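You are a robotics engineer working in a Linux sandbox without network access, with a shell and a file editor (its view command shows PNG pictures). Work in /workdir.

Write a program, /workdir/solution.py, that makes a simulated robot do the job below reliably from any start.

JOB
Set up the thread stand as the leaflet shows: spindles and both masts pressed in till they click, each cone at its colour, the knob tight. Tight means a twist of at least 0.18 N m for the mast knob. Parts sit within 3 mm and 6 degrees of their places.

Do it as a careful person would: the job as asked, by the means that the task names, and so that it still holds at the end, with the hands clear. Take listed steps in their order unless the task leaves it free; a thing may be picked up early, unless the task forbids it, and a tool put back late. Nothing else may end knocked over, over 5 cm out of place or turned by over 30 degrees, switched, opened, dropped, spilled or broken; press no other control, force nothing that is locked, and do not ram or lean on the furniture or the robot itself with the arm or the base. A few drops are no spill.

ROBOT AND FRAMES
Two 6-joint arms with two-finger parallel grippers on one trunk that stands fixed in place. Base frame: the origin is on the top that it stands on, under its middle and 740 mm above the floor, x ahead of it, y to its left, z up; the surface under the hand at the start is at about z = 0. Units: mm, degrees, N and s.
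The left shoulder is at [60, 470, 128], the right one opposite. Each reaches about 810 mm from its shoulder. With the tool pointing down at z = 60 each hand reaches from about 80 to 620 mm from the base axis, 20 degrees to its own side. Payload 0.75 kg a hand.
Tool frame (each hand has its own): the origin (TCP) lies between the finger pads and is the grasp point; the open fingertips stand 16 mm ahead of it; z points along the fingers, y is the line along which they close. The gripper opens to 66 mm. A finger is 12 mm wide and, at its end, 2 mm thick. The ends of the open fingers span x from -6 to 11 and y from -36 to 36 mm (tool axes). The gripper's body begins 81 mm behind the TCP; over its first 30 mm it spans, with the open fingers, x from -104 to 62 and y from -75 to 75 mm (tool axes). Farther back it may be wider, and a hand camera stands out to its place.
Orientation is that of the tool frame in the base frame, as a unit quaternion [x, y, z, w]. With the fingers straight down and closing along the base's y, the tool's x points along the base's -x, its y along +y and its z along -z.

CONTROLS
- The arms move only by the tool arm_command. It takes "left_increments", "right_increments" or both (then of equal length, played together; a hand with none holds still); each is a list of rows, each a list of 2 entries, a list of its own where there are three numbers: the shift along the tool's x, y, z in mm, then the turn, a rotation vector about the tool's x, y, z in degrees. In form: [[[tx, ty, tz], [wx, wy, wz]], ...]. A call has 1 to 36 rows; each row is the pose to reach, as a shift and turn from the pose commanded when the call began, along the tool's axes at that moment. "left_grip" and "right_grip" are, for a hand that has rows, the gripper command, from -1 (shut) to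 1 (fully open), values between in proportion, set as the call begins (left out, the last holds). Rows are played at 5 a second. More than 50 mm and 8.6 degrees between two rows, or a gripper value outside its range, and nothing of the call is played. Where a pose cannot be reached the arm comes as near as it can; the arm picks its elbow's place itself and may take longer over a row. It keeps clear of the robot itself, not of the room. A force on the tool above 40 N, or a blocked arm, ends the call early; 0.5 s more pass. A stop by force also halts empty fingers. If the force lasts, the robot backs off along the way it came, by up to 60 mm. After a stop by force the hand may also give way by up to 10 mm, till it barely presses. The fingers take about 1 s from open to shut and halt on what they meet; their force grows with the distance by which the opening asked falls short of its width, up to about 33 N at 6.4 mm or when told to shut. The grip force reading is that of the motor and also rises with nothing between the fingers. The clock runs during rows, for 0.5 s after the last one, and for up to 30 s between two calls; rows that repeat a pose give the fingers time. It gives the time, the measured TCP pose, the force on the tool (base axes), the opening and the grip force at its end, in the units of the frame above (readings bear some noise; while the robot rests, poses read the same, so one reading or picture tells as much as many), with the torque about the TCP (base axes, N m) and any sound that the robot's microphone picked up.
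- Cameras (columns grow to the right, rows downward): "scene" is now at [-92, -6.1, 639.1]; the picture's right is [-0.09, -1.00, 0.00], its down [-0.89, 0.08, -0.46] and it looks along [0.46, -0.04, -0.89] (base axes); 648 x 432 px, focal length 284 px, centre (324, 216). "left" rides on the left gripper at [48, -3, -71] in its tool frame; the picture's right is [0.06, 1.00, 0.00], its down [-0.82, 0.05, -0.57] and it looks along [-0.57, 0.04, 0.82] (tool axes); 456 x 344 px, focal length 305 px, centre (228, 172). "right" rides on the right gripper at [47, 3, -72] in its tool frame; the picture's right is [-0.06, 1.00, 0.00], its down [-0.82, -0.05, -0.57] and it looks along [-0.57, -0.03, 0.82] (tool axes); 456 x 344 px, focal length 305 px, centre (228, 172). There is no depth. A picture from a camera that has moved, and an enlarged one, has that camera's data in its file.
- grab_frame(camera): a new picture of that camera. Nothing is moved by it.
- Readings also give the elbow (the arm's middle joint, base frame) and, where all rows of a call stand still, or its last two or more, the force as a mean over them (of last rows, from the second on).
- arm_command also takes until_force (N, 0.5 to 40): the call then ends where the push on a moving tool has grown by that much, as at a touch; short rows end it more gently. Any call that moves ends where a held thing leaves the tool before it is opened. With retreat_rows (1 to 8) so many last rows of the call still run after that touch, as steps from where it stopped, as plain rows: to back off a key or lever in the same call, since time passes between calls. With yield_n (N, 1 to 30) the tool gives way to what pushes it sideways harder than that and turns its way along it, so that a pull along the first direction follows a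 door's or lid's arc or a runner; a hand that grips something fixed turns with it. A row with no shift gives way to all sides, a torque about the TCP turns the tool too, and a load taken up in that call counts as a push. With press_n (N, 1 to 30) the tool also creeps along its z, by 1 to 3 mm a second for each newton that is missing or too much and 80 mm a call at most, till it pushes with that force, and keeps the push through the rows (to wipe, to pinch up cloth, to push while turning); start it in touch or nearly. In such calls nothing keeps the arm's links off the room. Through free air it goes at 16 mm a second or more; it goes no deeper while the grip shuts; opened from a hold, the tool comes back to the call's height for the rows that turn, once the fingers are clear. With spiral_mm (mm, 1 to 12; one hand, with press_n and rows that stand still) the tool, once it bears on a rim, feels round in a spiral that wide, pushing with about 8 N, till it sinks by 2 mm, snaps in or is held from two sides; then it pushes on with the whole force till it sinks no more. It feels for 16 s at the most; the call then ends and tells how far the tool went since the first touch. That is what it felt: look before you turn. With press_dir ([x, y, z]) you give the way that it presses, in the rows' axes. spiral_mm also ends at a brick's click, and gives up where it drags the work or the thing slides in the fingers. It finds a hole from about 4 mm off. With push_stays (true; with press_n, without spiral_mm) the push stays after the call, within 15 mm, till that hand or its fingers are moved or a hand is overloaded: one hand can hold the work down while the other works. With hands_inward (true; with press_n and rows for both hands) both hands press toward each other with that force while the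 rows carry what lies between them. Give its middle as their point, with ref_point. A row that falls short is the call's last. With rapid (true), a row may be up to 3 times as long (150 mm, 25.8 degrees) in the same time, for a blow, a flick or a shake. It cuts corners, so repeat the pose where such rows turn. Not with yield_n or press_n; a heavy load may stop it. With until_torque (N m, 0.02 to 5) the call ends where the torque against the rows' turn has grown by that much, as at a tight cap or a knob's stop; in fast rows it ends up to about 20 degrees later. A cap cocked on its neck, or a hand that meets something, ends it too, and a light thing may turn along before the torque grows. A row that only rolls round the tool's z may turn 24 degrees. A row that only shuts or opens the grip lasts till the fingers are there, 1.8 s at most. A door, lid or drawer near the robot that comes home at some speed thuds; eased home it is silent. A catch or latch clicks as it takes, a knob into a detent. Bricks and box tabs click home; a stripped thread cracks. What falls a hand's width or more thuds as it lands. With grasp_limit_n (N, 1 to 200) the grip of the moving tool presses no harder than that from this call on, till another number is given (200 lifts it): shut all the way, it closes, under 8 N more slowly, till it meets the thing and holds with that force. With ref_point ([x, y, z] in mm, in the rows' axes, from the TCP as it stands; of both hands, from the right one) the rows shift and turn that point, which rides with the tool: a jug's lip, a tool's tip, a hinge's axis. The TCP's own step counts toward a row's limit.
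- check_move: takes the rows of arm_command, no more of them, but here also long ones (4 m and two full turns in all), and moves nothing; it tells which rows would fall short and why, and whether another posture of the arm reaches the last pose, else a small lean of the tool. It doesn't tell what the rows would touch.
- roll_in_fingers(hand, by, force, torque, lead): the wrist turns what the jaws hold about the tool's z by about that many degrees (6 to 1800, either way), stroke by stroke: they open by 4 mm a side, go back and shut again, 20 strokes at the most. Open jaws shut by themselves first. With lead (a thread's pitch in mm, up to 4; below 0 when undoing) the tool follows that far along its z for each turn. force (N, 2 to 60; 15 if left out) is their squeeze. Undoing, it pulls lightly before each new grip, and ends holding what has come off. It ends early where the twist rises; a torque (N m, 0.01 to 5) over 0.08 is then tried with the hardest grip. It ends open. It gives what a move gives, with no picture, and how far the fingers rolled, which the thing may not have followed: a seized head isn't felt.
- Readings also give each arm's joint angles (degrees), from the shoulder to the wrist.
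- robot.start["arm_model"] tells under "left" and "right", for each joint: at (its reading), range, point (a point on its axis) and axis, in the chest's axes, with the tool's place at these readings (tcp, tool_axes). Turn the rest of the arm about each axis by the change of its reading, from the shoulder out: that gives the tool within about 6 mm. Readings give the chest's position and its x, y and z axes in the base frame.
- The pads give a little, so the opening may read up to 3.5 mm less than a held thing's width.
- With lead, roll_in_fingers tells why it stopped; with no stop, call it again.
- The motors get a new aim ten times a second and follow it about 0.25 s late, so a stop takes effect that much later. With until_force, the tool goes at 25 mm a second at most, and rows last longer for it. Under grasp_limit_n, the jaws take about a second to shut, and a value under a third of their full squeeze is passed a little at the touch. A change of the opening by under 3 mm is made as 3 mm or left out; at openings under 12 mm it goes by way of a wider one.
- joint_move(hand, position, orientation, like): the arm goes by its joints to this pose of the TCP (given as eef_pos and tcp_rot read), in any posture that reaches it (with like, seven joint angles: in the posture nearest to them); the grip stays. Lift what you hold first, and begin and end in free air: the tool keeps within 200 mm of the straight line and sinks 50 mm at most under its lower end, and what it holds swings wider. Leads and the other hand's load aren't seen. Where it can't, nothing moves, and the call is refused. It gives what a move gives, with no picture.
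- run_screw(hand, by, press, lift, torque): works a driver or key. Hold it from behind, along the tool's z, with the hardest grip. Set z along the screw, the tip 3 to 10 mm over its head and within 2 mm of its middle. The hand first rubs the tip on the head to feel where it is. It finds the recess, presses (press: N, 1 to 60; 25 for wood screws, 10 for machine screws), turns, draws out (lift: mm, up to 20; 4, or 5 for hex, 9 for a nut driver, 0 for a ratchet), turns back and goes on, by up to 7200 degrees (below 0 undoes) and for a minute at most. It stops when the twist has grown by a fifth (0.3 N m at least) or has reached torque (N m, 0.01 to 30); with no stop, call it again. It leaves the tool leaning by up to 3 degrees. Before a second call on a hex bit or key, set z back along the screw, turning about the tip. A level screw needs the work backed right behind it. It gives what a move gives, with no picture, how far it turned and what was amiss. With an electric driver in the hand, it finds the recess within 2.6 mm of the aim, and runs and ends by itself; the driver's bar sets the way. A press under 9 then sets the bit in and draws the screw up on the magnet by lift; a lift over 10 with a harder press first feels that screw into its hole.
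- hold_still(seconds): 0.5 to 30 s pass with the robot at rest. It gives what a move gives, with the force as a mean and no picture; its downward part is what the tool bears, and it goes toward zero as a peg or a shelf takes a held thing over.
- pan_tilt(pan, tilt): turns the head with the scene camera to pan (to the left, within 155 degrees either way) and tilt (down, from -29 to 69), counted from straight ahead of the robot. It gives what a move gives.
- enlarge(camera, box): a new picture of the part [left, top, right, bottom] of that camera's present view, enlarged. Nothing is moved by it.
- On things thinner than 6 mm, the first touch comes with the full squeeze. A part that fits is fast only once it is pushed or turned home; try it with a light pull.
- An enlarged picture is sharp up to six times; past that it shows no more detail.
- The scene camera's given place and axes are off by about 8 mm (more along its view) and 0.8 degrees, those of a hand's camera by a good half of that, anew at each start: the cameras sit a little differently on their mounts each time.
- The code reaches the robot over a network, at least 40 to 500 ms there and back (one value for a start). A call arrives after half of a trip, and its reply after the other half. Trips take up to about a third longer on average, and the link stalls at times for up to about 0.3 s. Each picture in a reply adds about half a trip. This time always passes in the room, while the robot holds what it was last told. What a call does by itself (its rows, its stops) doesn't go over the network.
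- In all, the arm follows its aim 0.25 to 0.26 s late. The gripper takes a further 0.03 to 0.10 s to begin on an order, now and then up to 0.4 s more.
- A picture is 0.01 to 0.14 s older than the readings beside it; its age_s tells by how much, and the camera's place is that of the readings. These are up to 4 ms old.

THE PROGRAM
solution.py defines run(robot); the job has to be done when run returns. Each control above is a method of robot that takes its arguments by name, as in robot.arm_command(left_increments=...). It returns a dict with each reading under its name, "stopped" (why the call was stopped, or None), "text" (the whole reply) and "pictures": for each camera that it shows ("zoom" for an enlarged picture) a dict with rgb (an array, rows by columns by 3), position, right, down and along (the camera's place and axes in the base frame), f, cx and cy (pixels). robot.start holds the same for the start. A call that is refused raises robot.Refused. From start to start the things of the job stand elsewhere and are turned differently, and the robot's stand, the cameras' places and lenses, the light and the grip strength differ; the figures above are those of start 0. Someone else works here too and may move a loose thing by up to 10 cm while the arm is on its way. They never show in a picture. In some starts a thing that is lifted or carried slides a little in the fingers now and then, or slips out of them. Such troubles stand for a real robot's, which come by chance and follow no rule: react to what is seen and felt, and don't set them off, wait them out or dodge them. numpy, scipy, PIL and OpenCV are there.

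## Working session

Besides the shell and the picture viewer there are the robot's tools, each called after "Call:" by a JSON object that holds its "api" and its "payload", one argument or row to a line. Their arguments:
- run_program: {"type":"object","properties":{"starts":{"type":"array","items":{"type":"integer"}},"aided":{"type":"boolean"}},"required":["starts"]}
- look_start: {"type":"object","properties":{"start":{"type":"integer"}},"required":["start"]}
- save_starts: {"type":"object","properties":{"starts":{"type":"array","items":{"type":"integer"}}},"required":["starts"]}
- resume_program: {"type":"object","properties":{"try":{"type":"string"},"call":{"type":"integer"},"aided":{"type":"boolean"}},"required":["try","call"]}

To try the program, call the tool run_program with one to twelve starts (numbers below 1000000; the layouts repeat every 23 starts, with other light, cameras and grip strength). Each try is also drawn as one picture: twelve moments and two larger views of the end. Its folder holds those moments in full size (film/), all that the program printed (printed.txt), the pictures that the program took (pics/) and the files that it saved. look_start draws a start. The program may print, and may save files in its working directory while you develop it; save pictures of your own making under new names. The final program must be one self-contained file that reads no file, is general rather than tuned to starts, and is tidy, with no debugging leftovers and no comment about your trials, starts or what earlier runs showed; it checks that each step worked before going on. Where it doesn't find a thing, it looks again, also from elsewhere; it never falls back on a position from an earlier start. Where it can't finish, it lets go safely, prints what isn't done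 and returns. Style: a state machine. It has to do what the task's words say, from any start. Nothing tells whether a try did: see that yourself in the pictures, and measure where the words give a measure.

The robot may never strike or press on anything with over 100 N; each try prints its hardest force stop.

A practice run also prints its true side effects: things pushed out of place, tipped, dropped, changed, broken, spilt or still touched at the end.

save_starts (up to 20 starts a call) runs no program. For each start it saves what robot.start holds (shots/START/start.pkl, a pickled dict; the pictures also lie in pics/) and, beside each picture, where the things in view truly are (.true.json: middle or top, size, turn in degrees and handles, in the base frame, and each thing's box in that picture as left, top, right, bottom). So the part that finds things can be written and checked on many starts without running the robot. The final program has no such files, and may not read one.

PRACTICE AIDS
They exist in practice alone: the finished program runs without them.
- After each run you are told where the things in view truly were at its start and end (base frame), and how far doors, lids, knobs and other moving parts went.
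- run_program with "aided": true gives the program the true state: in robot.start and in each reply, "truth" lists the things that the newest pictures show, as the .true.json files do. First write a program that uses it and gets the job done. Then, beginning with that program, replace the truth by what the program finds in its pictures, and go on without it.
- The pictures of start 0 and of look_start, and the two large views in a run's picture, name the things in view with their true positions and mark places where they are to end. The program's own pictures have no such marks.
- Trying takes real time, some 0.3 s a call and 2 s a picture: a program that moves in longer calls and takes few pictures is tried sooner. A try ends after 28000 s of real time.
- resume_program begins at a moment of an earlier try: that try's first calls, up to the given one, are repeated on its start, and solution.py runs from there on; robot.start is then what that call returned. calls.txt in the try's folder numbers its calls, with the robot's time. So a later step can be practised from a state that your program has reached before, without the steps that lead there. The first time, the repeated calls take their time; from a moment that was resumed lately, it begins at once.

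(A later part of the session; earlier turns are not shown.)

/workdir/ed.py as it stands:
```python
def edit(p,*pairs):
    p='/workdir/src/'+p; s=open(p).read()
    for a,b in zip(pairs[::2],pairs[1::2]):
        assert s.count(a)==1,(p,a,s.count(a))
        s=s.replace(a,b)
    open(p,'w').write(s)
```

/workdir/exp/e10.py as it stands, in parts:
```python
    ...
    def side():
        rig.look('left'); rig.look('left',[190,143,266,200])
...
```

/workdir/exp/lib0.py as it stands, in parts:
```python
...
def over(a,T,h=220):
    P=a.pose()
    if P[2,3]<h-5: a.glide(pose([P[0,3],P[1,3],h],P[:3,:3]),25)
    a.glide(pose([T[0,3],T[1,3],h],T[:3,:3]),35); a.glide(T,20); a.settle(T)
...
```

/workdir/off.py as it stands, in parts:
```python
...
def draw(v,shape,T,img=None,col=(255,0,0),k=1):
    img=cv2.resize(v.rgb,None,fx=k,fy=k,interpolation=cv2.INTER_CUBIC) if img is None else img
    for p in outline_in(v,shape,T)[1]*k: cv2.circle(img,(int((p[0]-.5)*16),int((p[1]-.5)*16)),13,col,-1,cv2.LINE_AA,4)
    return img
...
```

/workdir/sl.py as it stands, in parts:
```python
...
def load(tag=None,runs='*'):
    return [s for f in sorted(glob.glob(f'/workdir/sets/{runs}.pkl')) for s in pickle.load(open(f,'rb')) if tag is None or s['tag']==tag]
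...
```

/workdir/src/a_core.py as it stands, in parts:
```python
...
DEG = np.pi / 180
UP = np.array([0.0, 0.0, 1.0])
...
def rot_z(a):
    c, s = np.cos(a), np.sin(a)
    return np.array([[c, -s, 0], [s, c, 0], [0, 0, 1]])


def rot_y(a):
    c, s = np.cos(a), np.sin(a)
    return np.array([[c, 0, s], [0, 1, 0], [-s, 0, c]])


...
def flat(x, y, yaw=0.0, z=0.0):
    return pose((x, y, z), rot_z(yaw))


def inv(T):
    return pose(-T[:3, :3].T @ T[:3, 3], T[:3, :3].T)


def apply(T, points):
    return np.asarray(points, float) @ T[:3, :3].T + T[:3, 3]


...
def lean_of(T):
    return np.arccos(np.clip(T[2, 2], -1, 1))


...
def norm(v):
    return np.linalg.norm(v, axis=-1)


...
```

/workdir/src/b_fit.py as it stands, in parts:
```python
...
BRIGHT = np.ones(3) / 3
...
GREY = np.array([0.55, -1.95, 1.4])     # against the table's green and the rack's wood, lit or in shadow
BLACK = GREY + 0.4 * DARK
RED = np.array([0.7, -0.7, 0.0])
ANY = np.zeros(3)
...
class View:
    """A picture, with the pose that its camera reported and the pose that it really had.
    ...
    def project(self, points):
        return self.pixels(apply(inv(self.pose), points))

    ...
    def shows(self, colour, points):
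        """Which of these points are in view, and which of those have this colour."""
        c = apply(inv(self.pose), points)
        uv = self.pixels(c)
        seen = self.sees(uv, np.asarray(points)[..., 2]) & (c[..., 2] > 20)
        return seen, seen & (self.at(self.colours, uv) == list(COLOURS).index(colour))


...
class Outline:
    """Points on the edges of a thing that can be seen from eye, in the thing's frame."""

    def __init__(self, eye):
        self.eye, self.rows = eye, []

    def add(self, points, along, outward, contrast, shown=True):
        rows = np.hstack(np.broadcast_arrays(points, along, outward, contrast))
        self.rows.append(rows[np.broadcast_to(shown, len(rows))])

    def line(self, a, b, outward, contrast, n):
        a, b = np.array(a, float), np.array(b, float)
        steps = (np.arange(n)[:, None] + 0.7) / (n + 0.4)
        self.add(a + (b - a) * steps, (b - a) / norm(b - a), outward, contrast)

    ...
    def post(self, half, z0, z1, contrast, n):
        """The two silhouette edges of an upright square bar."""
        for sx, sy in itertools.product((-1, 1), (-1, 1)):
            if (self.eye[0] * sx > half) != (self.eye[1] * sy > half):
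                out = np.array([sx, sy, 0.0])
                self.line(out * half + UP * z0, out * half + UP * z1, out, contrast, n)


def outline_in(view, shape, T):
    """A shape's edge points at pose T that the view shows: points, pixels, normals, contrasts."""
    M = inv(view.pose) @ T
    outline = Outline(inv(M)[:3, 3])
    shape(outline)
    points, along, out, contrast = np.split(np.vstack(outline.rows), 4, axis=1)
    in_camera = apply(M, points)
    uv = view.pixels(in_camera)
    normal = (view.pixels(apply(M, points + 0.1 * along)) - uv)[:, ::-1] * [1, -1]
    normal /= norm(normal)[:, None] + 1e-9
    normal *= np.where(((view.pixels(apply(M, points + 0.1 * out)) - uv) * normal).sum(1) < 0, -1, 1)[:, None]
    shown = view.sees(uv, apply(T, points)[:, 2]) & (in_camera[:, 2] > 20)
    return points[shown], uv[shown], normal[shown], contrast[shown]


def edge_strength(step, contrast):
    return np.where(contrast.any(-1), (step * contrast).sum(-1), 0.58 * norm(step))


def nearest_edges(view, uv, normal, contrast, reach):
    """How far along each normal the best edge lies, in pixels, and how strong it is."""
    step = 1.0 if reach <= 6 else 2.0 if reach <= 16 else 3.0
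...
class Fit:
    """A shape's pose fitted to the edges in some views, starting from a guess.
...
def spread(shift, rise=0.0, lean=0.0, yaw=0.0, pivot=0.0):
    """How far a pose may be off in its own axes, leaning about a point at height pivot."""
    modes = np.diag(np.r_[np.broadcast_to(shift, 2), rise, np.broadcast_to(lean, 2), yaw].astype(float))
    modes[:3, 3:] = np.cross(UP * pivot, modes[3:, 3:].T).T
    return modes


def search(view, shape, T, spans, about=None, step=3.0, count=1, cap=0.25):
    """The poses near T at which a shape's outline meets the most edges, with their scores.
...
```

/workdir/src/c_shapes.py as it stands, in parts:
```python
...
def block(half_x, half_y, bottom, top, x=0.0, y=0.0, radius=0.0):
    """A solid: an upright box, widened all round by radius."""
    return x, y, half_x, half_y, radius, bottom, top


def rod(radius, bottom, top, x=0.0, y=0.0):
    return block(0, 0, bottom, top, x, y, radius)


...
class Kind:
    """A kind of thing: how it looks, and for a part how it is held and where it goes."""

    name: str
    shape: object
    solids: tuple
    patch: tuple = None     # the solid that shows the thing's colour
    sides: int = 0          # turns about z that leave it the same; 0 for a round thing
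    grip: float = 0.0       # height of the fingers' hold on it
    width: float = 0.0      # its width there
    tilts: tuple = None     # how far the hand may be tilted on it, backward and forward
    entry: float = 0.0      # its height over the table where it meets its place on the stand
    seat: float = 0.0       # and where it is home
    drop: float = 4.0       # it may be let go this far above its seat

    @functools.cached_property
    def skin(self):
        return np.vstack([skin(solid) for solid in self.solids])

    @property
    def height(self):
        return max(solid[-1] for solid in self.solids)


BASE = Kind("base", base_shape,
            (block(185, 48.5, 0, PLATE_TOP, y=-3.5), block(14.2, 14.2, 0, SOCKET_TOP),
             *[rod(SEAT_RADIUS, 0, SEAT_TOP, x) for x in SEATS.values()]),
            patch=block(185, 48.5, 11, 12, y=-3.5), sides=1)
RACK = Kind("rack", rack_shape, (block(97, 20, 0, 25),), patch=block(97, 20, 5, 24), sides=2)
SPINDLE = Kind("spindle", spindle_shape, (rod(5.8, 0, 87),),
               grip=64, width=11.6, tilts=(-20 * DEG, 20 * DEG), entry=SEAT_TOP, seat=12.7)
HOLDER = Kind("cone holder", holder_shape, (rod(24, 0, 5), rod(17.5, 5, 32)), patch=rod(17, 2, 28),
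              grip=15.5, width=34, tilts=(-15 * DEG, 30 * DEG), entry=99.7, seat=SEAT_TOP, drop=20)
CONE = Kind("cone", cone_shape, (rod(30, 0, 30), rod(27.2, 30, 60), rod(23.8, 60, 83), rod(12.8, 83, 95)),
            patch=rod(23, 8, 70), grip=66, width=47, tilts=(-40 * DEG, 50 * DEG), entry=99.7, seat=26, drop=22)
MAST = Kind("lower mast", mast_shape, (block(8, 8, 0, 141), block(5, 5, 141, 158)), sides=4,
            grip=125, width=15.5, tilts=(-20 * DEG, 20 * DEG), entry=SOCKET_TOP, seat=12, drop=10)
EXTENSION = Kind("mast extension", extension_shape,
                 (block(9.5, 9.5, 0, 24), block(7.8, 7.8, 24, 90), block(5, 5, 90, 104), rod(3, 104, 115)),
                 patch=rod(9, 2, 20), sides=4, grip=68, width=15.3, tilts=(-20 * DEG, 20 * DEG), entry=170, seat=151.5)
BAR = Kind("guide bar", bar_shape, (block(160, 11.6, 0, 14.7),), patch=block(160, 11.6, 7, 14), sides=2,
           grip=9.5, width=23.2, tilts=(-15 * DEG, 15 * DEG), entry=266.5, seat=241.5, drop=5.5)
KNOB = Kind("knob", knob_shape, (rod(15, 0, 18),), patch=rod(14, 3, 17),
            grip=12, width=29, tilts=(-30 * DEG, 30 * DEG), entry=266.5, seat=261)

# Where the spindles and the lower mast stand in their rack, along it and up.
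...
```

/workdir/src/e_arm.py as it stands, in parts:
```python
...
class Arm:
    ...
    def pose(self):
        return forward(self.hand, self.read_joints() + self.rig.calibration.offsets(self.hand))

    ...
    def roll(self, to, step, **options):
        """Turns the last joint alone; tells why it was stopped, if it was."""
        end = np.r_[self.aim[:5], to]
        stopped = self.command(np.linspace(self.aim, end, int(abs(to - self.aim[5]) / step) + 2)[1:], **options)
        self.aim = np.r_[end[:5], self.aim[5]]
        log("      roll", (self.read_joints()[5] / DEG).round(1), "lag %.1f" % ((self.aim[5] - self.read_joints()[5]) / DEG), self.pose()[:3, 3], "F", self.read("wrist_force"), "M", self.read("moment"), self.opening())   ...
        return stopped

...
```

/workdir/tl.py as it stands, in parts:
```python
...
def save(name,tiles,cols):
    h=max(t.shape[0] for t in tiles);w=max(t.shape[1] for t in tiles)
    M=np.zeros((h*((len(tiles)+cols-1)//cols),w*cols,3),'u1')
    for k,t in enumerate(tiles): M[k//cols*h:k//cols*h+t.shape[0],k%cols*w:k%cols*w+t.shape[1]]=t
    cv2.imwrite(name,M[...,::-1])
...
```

View /workdir/view/m.png

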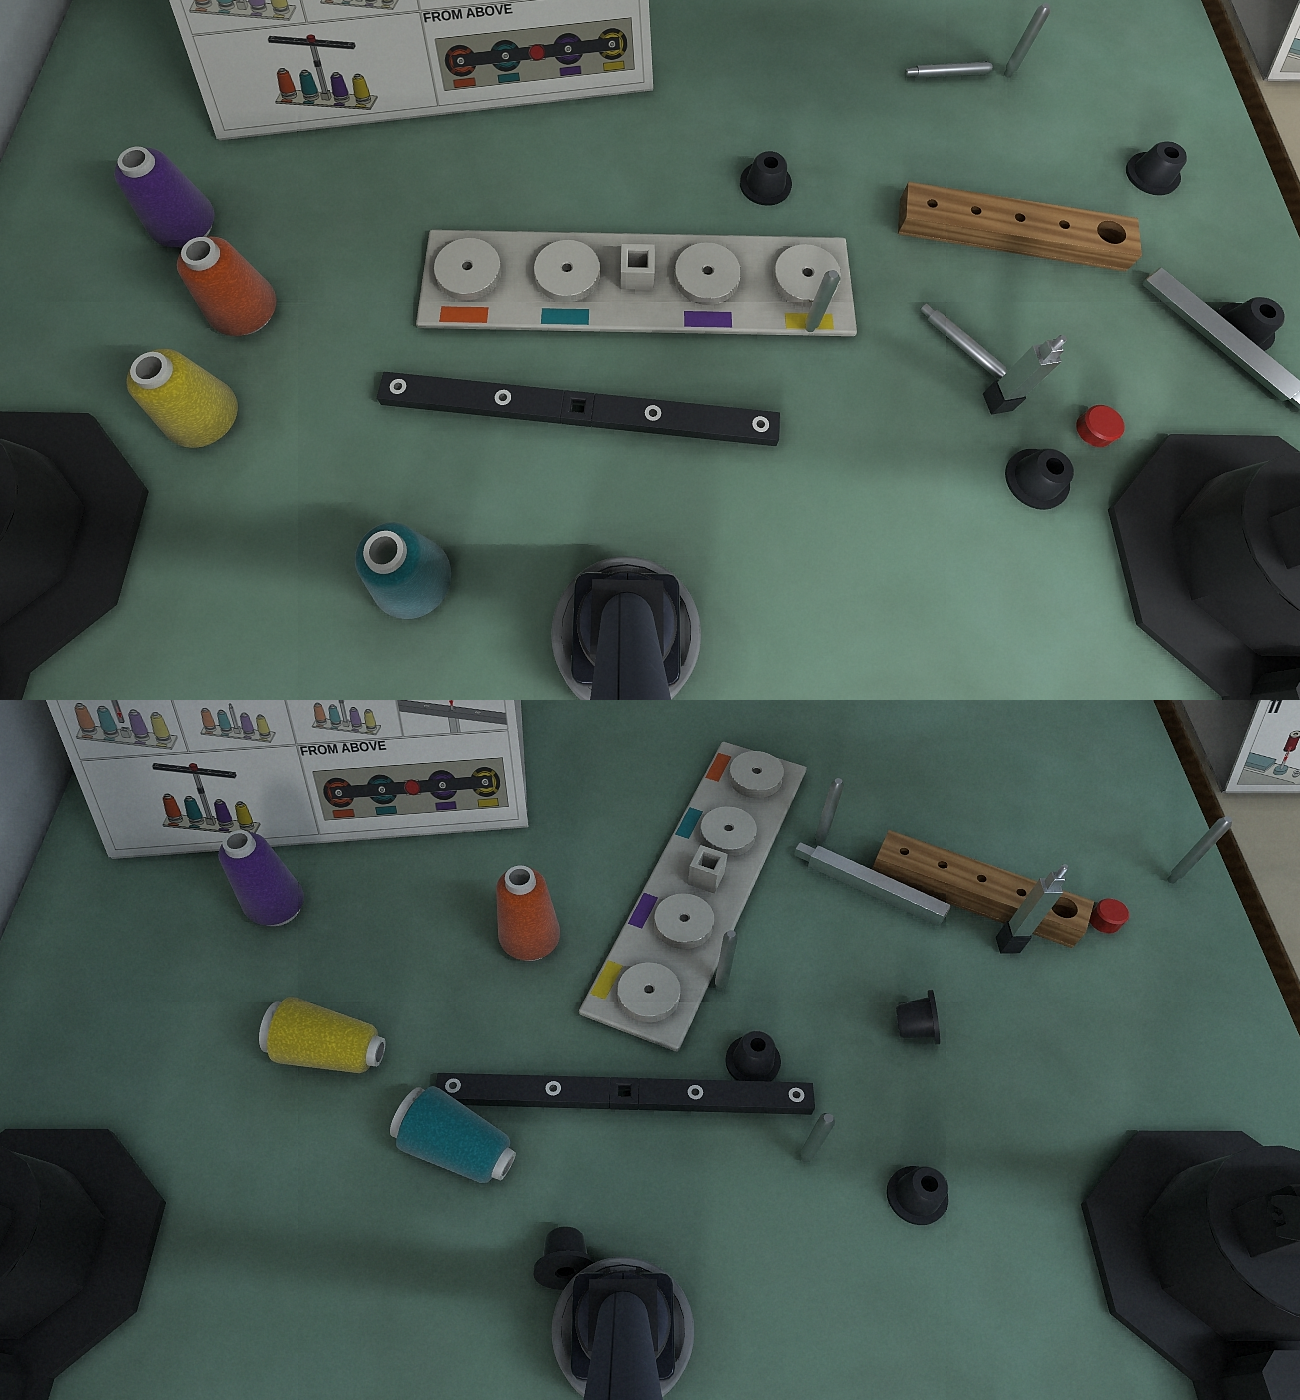

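View /workdir/view/m2.png

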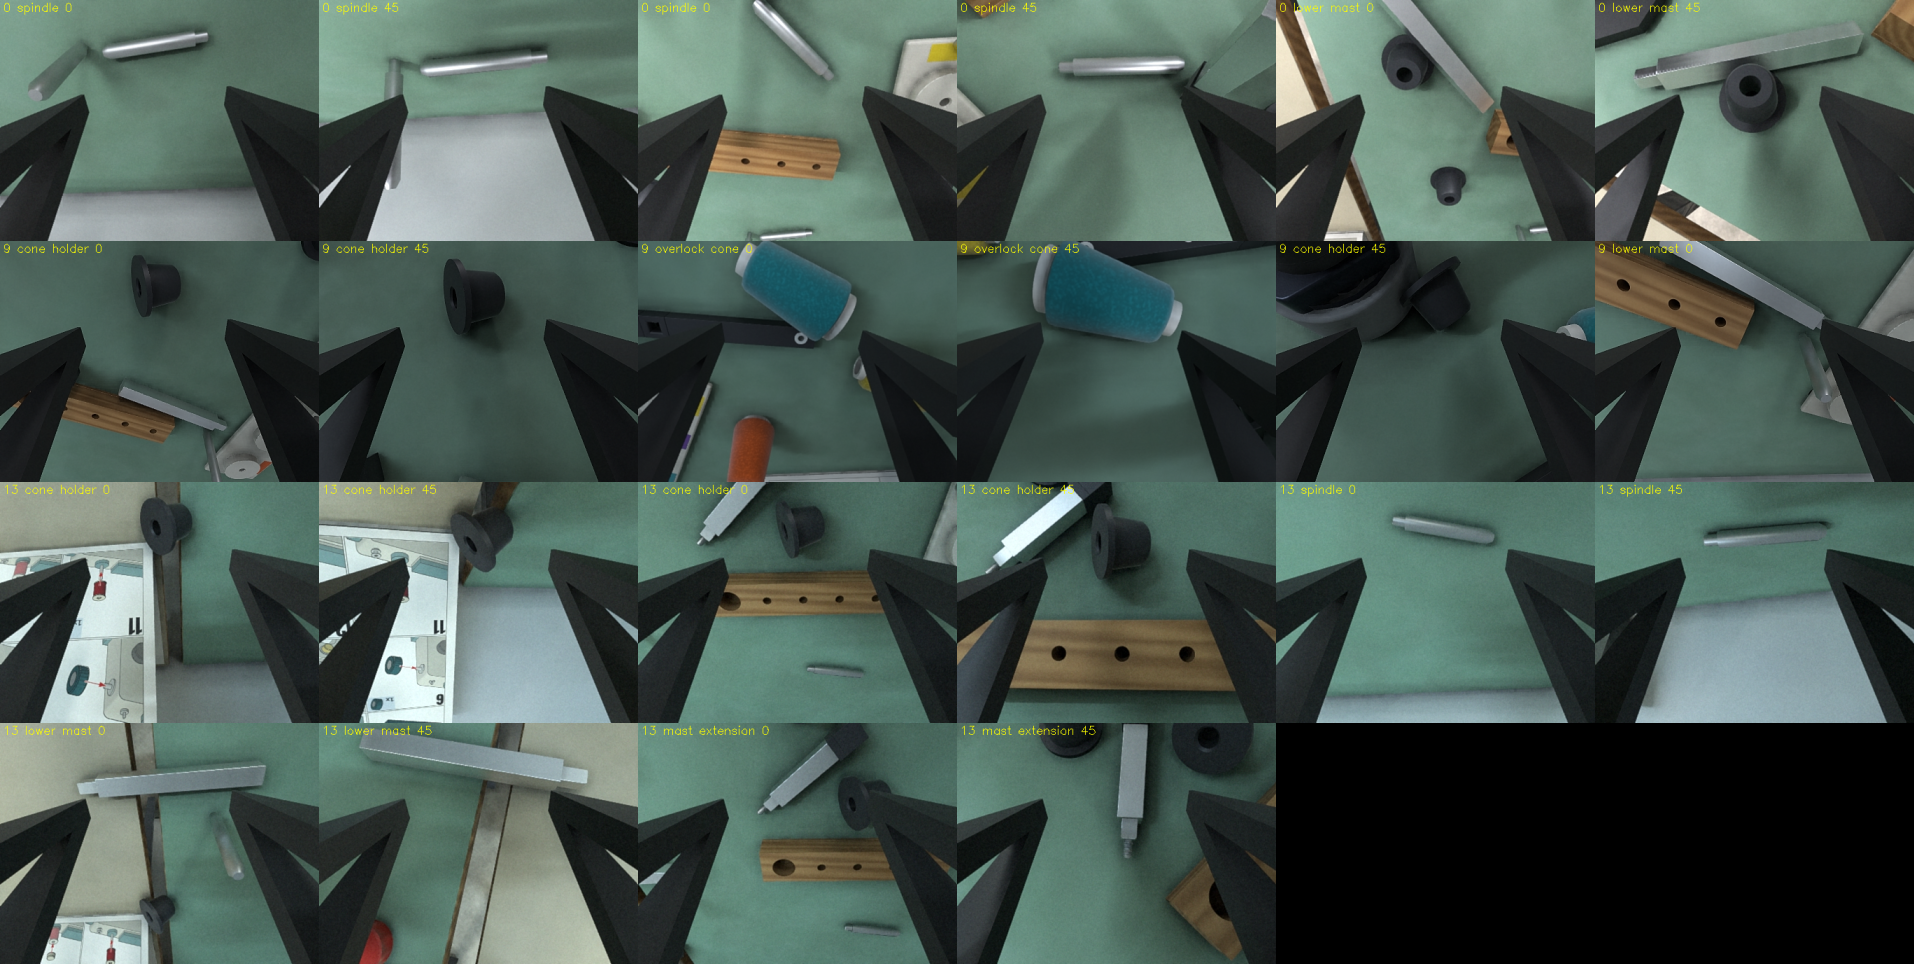

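```bash
cd /workdir
python3 - <<'EOF'
from ed import edit
edit('b_fit.py','''                self.line(out * half + UP * z0, out * half + UP * z1, out, contrast, n)

''','''                self.line(out * half + UP * z0, out * half + UP * z1, out, contrast, n)

    def silhouette(self, sections, contrast, spacing):
        """The border of a body that runs through these rings of corners, seen from any side."""
        ahead = sections.mean((0, 1)) - self.eye
        axes = np.linalg.svd(ahead[None])[2][1:].T

        def seen(points):
            return ((points - self.eye) @ axes / ((points - self.eye) @ ahead)[:, None] * (ahead @ ahead)).astype("f4")
        hulls = [corners[cv2.convexHull(seen(corners), returnPoints=False)[:, 0]]
                 for corners in np.concatenate([sections[:-1], sections[1:]], 1)]
        borders = [seen(hull) for hull in hulls]
        for hull, border in zip(hulls, borders):
            ends = np.cumsum(norm(np.roll(border, -1, 0) - border))
            steps = np.arange(spacing / 2, ends[-1], spacing)
            i = np.searchsorted(ends, steps)
            along = (np.roll(hull, -1, 0) - hull)[i]
            points = hull[i] + along * (1 - (ends[i] - steps) / np.diff(ends, prepend=0)[i])[:, None]
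            out = np.cross(along, points - self.eye)
            out *= (np.sign((out * (points - hull.mean(0))).sum(1)) / norm(out))[:, None]
            free = [all(cv2.pointPolygonTest(b, p, False) < 0 for b in borders) for p in seen(points + 0.7 * out).tolist()]
            self.add(points, along / norm(along)[:, None], out, contrast, np.array(free, bool))

''')
edit('c_shapes.py','''    patch: tuple = None     # the solid that shows the thing's colour
''','''    patch: tuple = None     # the solid that shows the thing's colour
    profile: tuple = None   # its half width at some heights
    contrast: tuple = None  # what sets it off from its background
''','''        return max(solid[-1] for solid in self.solids)
''','''        return max(solid[-1] for solid in self.solids)

    @functools.cached_property
    def sections(self):
        a = np.arange(self.sides or 24) * 2 * np.pi / (self.sides or 24) + np.pi / 4
        rim = np.c_[np.cos(a), np.sin(a), 0 * a] * (np.sqrt(2) if self.sides else 1)
        return np.array([rim * half + UP * z for half, z in self.profile])

    def silhouette(self, o):
        o.silhouette(self.sections, self.contrast, 1.6 + self.height / 80)

    @functools.cached_property
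    def lying(self):
        """Its pose on its side, with its middle over the origin and its top towards x."""
        half, z = np.transpose(self.profile)
        height, slope = min((np.max(half * np.cos(s) + (z - self.height / 2) * np.sin(s)), s) for s in np.arange(0, 30, 0.5) * DEG)
        return pose(UP * height, rot_y(np.pi / 2 + slope)) @ pose(-UP * self.height / 2)
''',
'''(rod(5.8, 0, 87),),
''','''(rod(5.8, 0, 87),),
               profile=((4, 0), (4, 10), (5.8, 10), (5.8, 81), (3.5, 87)), contrast=ANY,
''',
'''patch=rod(17, 2, 28),
''','''patch=rod(17, 2, 28),
              profile=((23.9, 0), (23.9, 4), (18, 4), (15, 30), (13.2, 32)), contrast=BLACK,
''',
'''            patch=rod(23, 8, 70), grip=66''','''            profile=((25, 0), (25, 7), (29.8, 7), (21.3, 82.7), (12.8, 86.5), (12.8, 95)), contrast=ANY,
            patch=rod(23, 8, 70), grip=66''',
'''block(5, 5, 141, 158)), sides=4,
''','''block(5, 5, 141, 158)), sides=4,
            profile=((7.8, 0), (7.8, 141), (4.8, 141), (4.8, 158)), contrast=ANY,
''',
'''rod(3, 104, 115)),
''','''rod(3, 104, 115)),
                 profile=((9.3, 0), (9.3, 22), (7.7, 22), (7.7, 90), (4.8, 90), (4.8, 104), (2.6, 104), (2.6, 115)), contrast=ANY,
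''',
'''patch=rod(14, 3, 17),
''','''patch=rod(14, 3, 17),
            profile=((15, 0), (15, 16), (13, 18)), contrast=RED,
''')
EOF
cat > t_fall.py <<'EOF'
from off import *
import off,time,sys
off.LOG=open('/dev/null','w')
K={'spindle':SPINDLE,'cone holder':HOLDER,'overlock cone':CONE,'lower mast':MAST,'mast extension':EXTENSION}
def mk(cam,rgb,f,c,T):
    v=View(dict(rgb=rgb,f=f,cx=c[0],cy=c[1],position=T[:3,3],right=T[:3,0],down=T[:3,1],along=T[:3,2]),cam); v.number=0; return v
def drops(s): return pickle.load(open(f'runs/034_start{s}/drops.pkl','rb'))
if __name__!='x' and sys.argv[0]=='t_fall.py':
  tiles=[]
  for s in (0,9,13):
    d=drops(s)
    for name,c,tilt,cam,rgb,f,cc,T,cover,tool in d['looks']:
        v=mk(cam,rgb,f,cc,T); v.cover=cover; k=K[name]; t=time.time()
        tr=[r for yaw in np.arange(0,360,8)*DEG for r in search(v,k.silhouette,flat(*c[:2],yaw)@k.lying,(6,6,0,0,0,4*DEG),about=flat(*c[:2]),step=4)]
        tr.sort(key=lambda r:-r[1])
        fits=[Fit([v],k.silhouette,T0,spread((1.5,4),4,(5*DEG,2*DEG),0,k.height/2),reaches=(8,5,3,2,2)) for T0,_ in tr[:5]]
        fit=max(fits,key=lambda f:f.quality)
        print(s,name,tilt,'%.1fs'%(time.time()-t),[(round(np.degrees(np.arctan2(f.pose[1,2],f.pose[0,2]))),round(float(f.quality),2)) for f in fits],apply(fit.pose,UP*k.height/2)-c,'%.1f'%(lean_of(fit.pose)/DEG))
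        img=draw(v,k.silhouette,fit.pose,k=2); u=(v.project(c)*2).astype(int); img=cv2.getRectSubPix(img,(380,260),tuple(map(float,u))); tiles.append(img)
  save('view/m.png',tiles,5)
EOF
python3 t_fall.py
```

```text
0 spindle 0 0.2s [(-84, 0.73), (-84, 0.73), (96, 0.67), (94, 0.56), (96, 0.67)] [-2.98  2.1  -0.22] 90.2
0 spindle 45 0.3s [(102, 0.54), (97, 0.58), (-79, 0.63), (103, 0.5), (-81, 0.59)] [-6.93  1.36 -1.1 ] 91.6
0 spindle 0 0.4s [(-138, 0.98), (-138, 0.98), (43, 0.67), (43, 0.67), (42, 0.8)] [-4.96  0.16  0.39] 89.8
0 spindle 45 0.4s [(-138, 0.93), (-138, 0.93), (42, 0.76), (42, 0.75), (36, 0.4)] [-5.76  0.15  0.23] 89.7
0 lower mast 0 0.3s [(-143, 0.61), (38, 0.5), (-142, 0.54), (38, 0.49), (39, 0.46)] [-1.3   3.65 -3.62] 89.6
0 lower mast 45 0.4s [(-143, 0.35), (-141, 0.36), (40, 0.27), (36, 0.28), (-147, 0.19)] [-1.01  0.88 -3.1 ] 89.7
9 cone holder 0 0.4s [(88, 0.94), (88, 0.91), (88, 0.96), (88, 0.9), (-29, 0.22)] [ 2.06  1.3  -0.73] 109.5
9 cone holder 45 0.4s [(88, 0.83), (88, 0.83), (88, 0.83), (98, 0.44), (88, 0.8)] [ 1.29  1.51 -0.35] 109.5
9 overlock cone 0 0.5s [(-123, 0.47), (-123, 0.47), (-129, 0.47), (-117, 0.68), (-140, 0.32)] [0.05 0.9  2.09] 95.6
9 overlock cone 45 0.5s [(-117, 0.79), (-117, 0.78), (73, 0.46), (-111, 0.46), (-123, 0.48)] [-2.19  0.13  0.52] 95.5
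9 cone holder 45 0.5s [(5, 0.59), (5, 0.59), (144, 0.28), (-101, 0.44), (19, 0.29)] [1.07 2.64 0.97] 108.9
9 lower mast 0 0.3s [(58, 0.93), (-124, 0.46), (-120, 0.5), (58, 0.99), (-116, 0.4)] [0.28 0.48 1.51] 89.8
13 cone holder 0 0.4s [(60, 0.31), (-61, 0.33), (48, 0.33), (62, 0.32), (69, 0.33)] [2.85 0.85 5.65] 109.2
13 cone holder 45 0.3s [(149, 0.32), (145, 0.35), (136, 0.32), (130, 0.34), (44, 0.29)] [-2.51  2.07  5.83] 108.8
13 cone holder 0 0.4s [(95, 0.87), (95, 0.87), (95, 0.84), (78, 0.3), (87, 0.41)] [ 9.41  4.44 -1.15] 109.3
13 cone holder 45 0.4s [(79, 0.28), (95, 0.54), (103, 0.4), (115, 0.28), (95, 0.54)] [ 8.93  4.27 -1.27] 108.9
13 spindle 0 0.2s [(77, 0.69), (77, 0.65), (-103, 0.58), (-103, 0.74), (-99, 0.52)] [ 8.06  6.51 -0.34] 89.9
13 spindle 45 0.3s [(77, 0.58), (-102, 0.56), (-102, 0.56), (80, 0.59), (93, 0.27)] [2.06 5.77 0.94] 88.3
13 lower mast 0 0.3s [(-12, 0.22), (-12, 0.22), (165, 0.23), (168, 0.27), (-19, 0.21)] [ 5.64 -7.15 -0.24] 90.0
13 lower mast 45 0.4s [(91, 0.46), (-89, 0.49), (91, 0.43), (1, 0.4), (12, 0.19)] [-4.38 -6.01 -0.19] 90.0
13 mast extension 0 0.4s [(-45, 0.33), (-45, 0.33), (149, 0.27), (-37, 0.26), (138, 0.35)] [ 6.44  7.07 -0.25] 91.5
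13 mast extension 45 0.5s [(-51, 0.58), (130, 0.4), (-46, 0.31), (124, 0.33), (-51, 0.54)] [ 8.53  5.73 -0.15] 91.1
```

View /workdir/view/m.png

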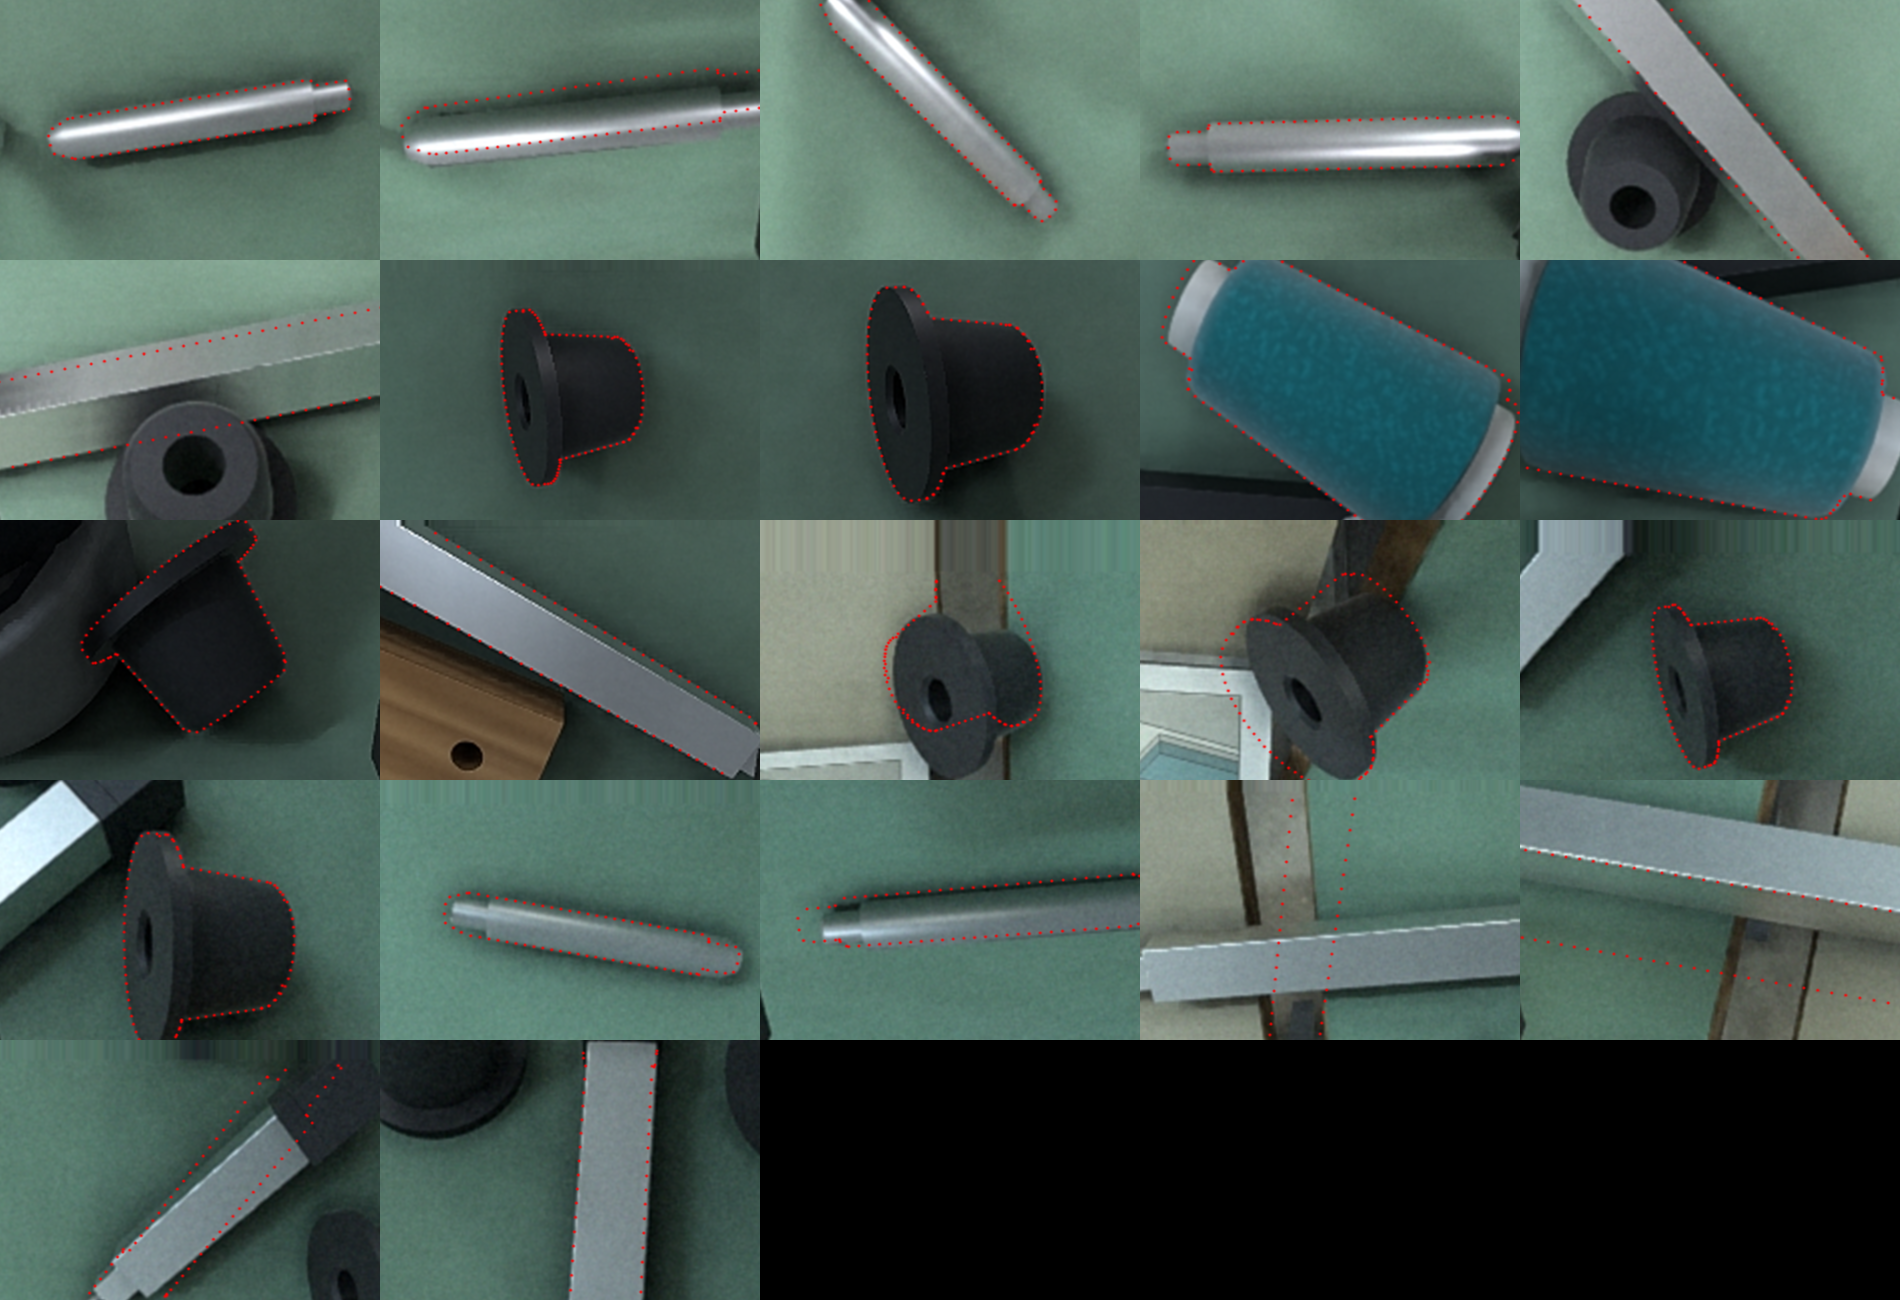

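```bash
cd /workdir && python3 - <<'EOF'
from ed import edit
edit('b_fit.py','''    """Points on the edges of a thing that can be seen from eye, in the thing's frame."""

    def __init__(self, eye):
        self.eye, self.rows = eye, []
''','''    """Points on the edges of a thing that can be seen from eye, in the thing's frame, as is up."""

    def __init__(self, eye, up):
        self.eye, self.up, self.rows = eye, up, []
''','Outline(inv(M)[:3, 3])','Outline(inv(M)[:3, 3], T[2, :3])')
edit('c_shapes.py','''        o.silhouette(self.sections, self.contrast, 1.6 + self.height / 80)
''','''        """Its shape when it has fallen over. The sides of a square part mirror the table; only its upper face shows."""
        corners = np.argsort(self.sections[0] @ o.up)[-2 if self.sides else 0:]
        o.silhouette(self.sections[:, corners], self.contrast, 1.6 + self.height / 80)
''')
EOF
cat > t_fall2.py <<'EOF'
from t_fall import *
L=[]
for s in (0,9,13):
    d=drops(s); ov=mk(*d['overview'])
    off_={0:(-3,1),9:(1,1),13:(7,5)}[s]
    for name,c,tilt,cam,rgb,f,cc,T,cover,tool in d['looks']:
        if c[1]<-560: continue
        v=mk(cam,rgb,f,cc,T); v.cover=cover; c=c+(*off_,0)
        L.append((s,K[name],c,tilt,v))
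        if tilt==0: L.append((s,K[name],c,'ov',ov))
def best(v,k,c,n=4):
    tr=[r for yaw in np.arange(0,360,8)*DEG for r in search(v,k.silhouette,flat(*c[:2],yaw)@k.lying,(10,10,0,0,0,4*DEG),about=flat(*c[:2]),step=3)]
    tr.sort(key=lambda r:-r[1])
    F=lambda T0:Fit([v],k.silhouette,T0,spread((1.5,4),4,(5*DEG,2*DEG),0,k.height/2),reaches=(6,4,3,2,2))
    fit=max([F(T0) for T0,_ in tr[:n]],key=lambda f:f.quality)
    m=apply(fit.pose,UP*k.height/2); flip=F(pose(m,rot_z(np.pi))@pose(-m)@fit.pose)
    return (fit,flip) if fit.quality>flip.quality else (flip,fit)
if sys.argv[0]=='t_fall2.py':
  for k in (SPINDLE,MAST,EXTENSION):
    for cn,con in dict(ANY=ANY,GREY=GREY,BRIGHT=BRIGHT,GB=GREY+.5*BRIGHT,GB2=GREY+BRIGHT).items():
        k.contrast=con; out=[]
        for s,kk,c,tilt,v in L:
            if kk is k:
                a,b=best(v,k,c); out.append(f"{s}/{tilt}:{np.degrees(np.arctan2(a.pose[1,2],a.pose[0,2])):.0f} {a.quality:.2f}/{b.quality:.2f}")
        print(k.name,cn,' | '.join(out))
EOF
python3 t_fall2.py
```

```text
spindle ANY 0/0:-84 0.74/0.69 | 0/ov:-78 0.52/0.50 | 0/45:-85 0.59/0.54 | 0/0:-138 0.97/0.78 | 0/ov:-138 0.89/0.73 | 0/45:-138 0.91/0.75 | 13/0:77 0.87/0.76 | 13/ov:-106 0.46/0.45 | 13/45:77 0.72/0.66
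spindle GREY 0/0:-84 0.79/0.69 | 0/ov:-84 0.55/0.47 | 0/45:-85 0.50/0.41 | 0/0:-138 0.83/0.69 | 0/ov:-138 0.63/0.55 | 0/45:-137 0.54/0.43 | 13/0:77 0.66/0.57 | 13/ov:78 0.68/0.54 | 13/45:76 0.54/0.47
spindle BRIGHT 0/0:-84 0.72/0.65 | 0/ov:95 0.42/0.42 | 0/45:-84 0.69/0.58 | 0/0:-138 0.97/0.77 | 0/ov:-138 0.87/0.73 | 0/45:-138 0.89/0.73 | 13/0:77 0.87/0.76 | 13/ov:79 0.49/0.44 | 13/45:76 0.73/0.63
spindle GB 0/0:-84 0.74/0.65 | 0/ov:96 0.46/0.40 | 0/45:-85 0.84/0.65 | 0/0:-138 0.97/0.81 | 0/ov:-138 0.75/0.62 | 0/45:-138 0.89/0.72 | 13/0:77 0.81/0.68 | 13/ov:74 0.64/0.50 | 13/45:76 0.91/0.80
spindle GB2 0/0:-84 0.70/0.66 | 0/ov:96 0.45/0.39 | 0/45:-85 0.89/0.75 | 0/0:-138 0.99/0.80 | 0/ov:-138 0.81/0.70 | 0/45:-138 0.89/0.73 | 13/0:77 0.86/0.68 | 13/ov:78 0.54/0.50 | 13/45:76 0.89/0.80
lower mast ANY 0/0:-141 0.99/0.85 | 0/ov:38 0.52/0.48 | 0/45:-141 0.72/0.66 | 9/0:58 0.93/0.91 | 9/ov:58 0.99/0.83 | 13/0:-90 0.79/0.56 | 13/ov:-88 0.99/0.77 | 13/45:-89 0.85/0.75
lower mast GREY 0/0:-142 0.54/0.45 | 0/ov:38 0.48/0.45 | 0/45:-142 0.38/0.33 | 9/0:-122 0.60/0.51 | 9/ov:59 0.64/0.56 | 13/0:-89 0.50/0.38 | 13/ov:-90 0.55/0.43 | 13/45:-89 0.45/0.39
lower mast BRIGHT 0/0:-142 0.98/0.85 | 0/ov:38 0.52/0.46 | 0/45:-142 0.33/0.27 | 9/0:58 0.93/0.91 | 9/ov:58 0.99/0.84 | 13/0:-89 0.63/0.51 | 13/ov:-88 0.99/0.76 | 13/45:-89 0.84/0.78
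lower mast GB 0/0:-141 0.99/0.85 | 0/ov:38 0.53/0.47 | 0/45:38 0.47/0.45 | 9/0:-122 0.94/0.84 | 9/ov:58 0.93/0.80 | 13/0:-89 0.59/0.46 | 13/ov:-88 0.85/0.69 | 13/45:92 0.79/0.77
lower mast GB2 0/0:-141 0.99/0.85 | 0/ov:38 0.53/0.47 | 0/45:-142 0.34/0.29 | 9/0:-122 0.94/0.88 | 9/ov:58 0.97/0.82 | 13/0:-89 0.61/0.49 | 13/ov:-88 0.93/0.72 | 13/45:-89 0.87/0.79
mast extension ANY 13/0:-52 0.61/0.35 | 13/ov:-52 0.83/0.42 | 13/45:-52 0.54/0.43
mast extension GREY 13/0:-52 0.52/0.26 | 13/ov:-52 0.57/0.23 | 13/45:-52 0.46/0.29
mast extension BRIGHT 13/0:-51 0.41/0.33 | 13/ov:-52 0.81/0.31 | 13/45:-52 0.54/0.30
mast extension GB 13/0:-52 0.52/0.32 | 13/ov:-52 0.65/0.29 | 13/45:-52 0.53/0.36
mast extension GB2 13/0:-52 0.49/0.32 | 13/ov:-52 0.72/0.29 | 13/45:-52 0.55/0.36
```

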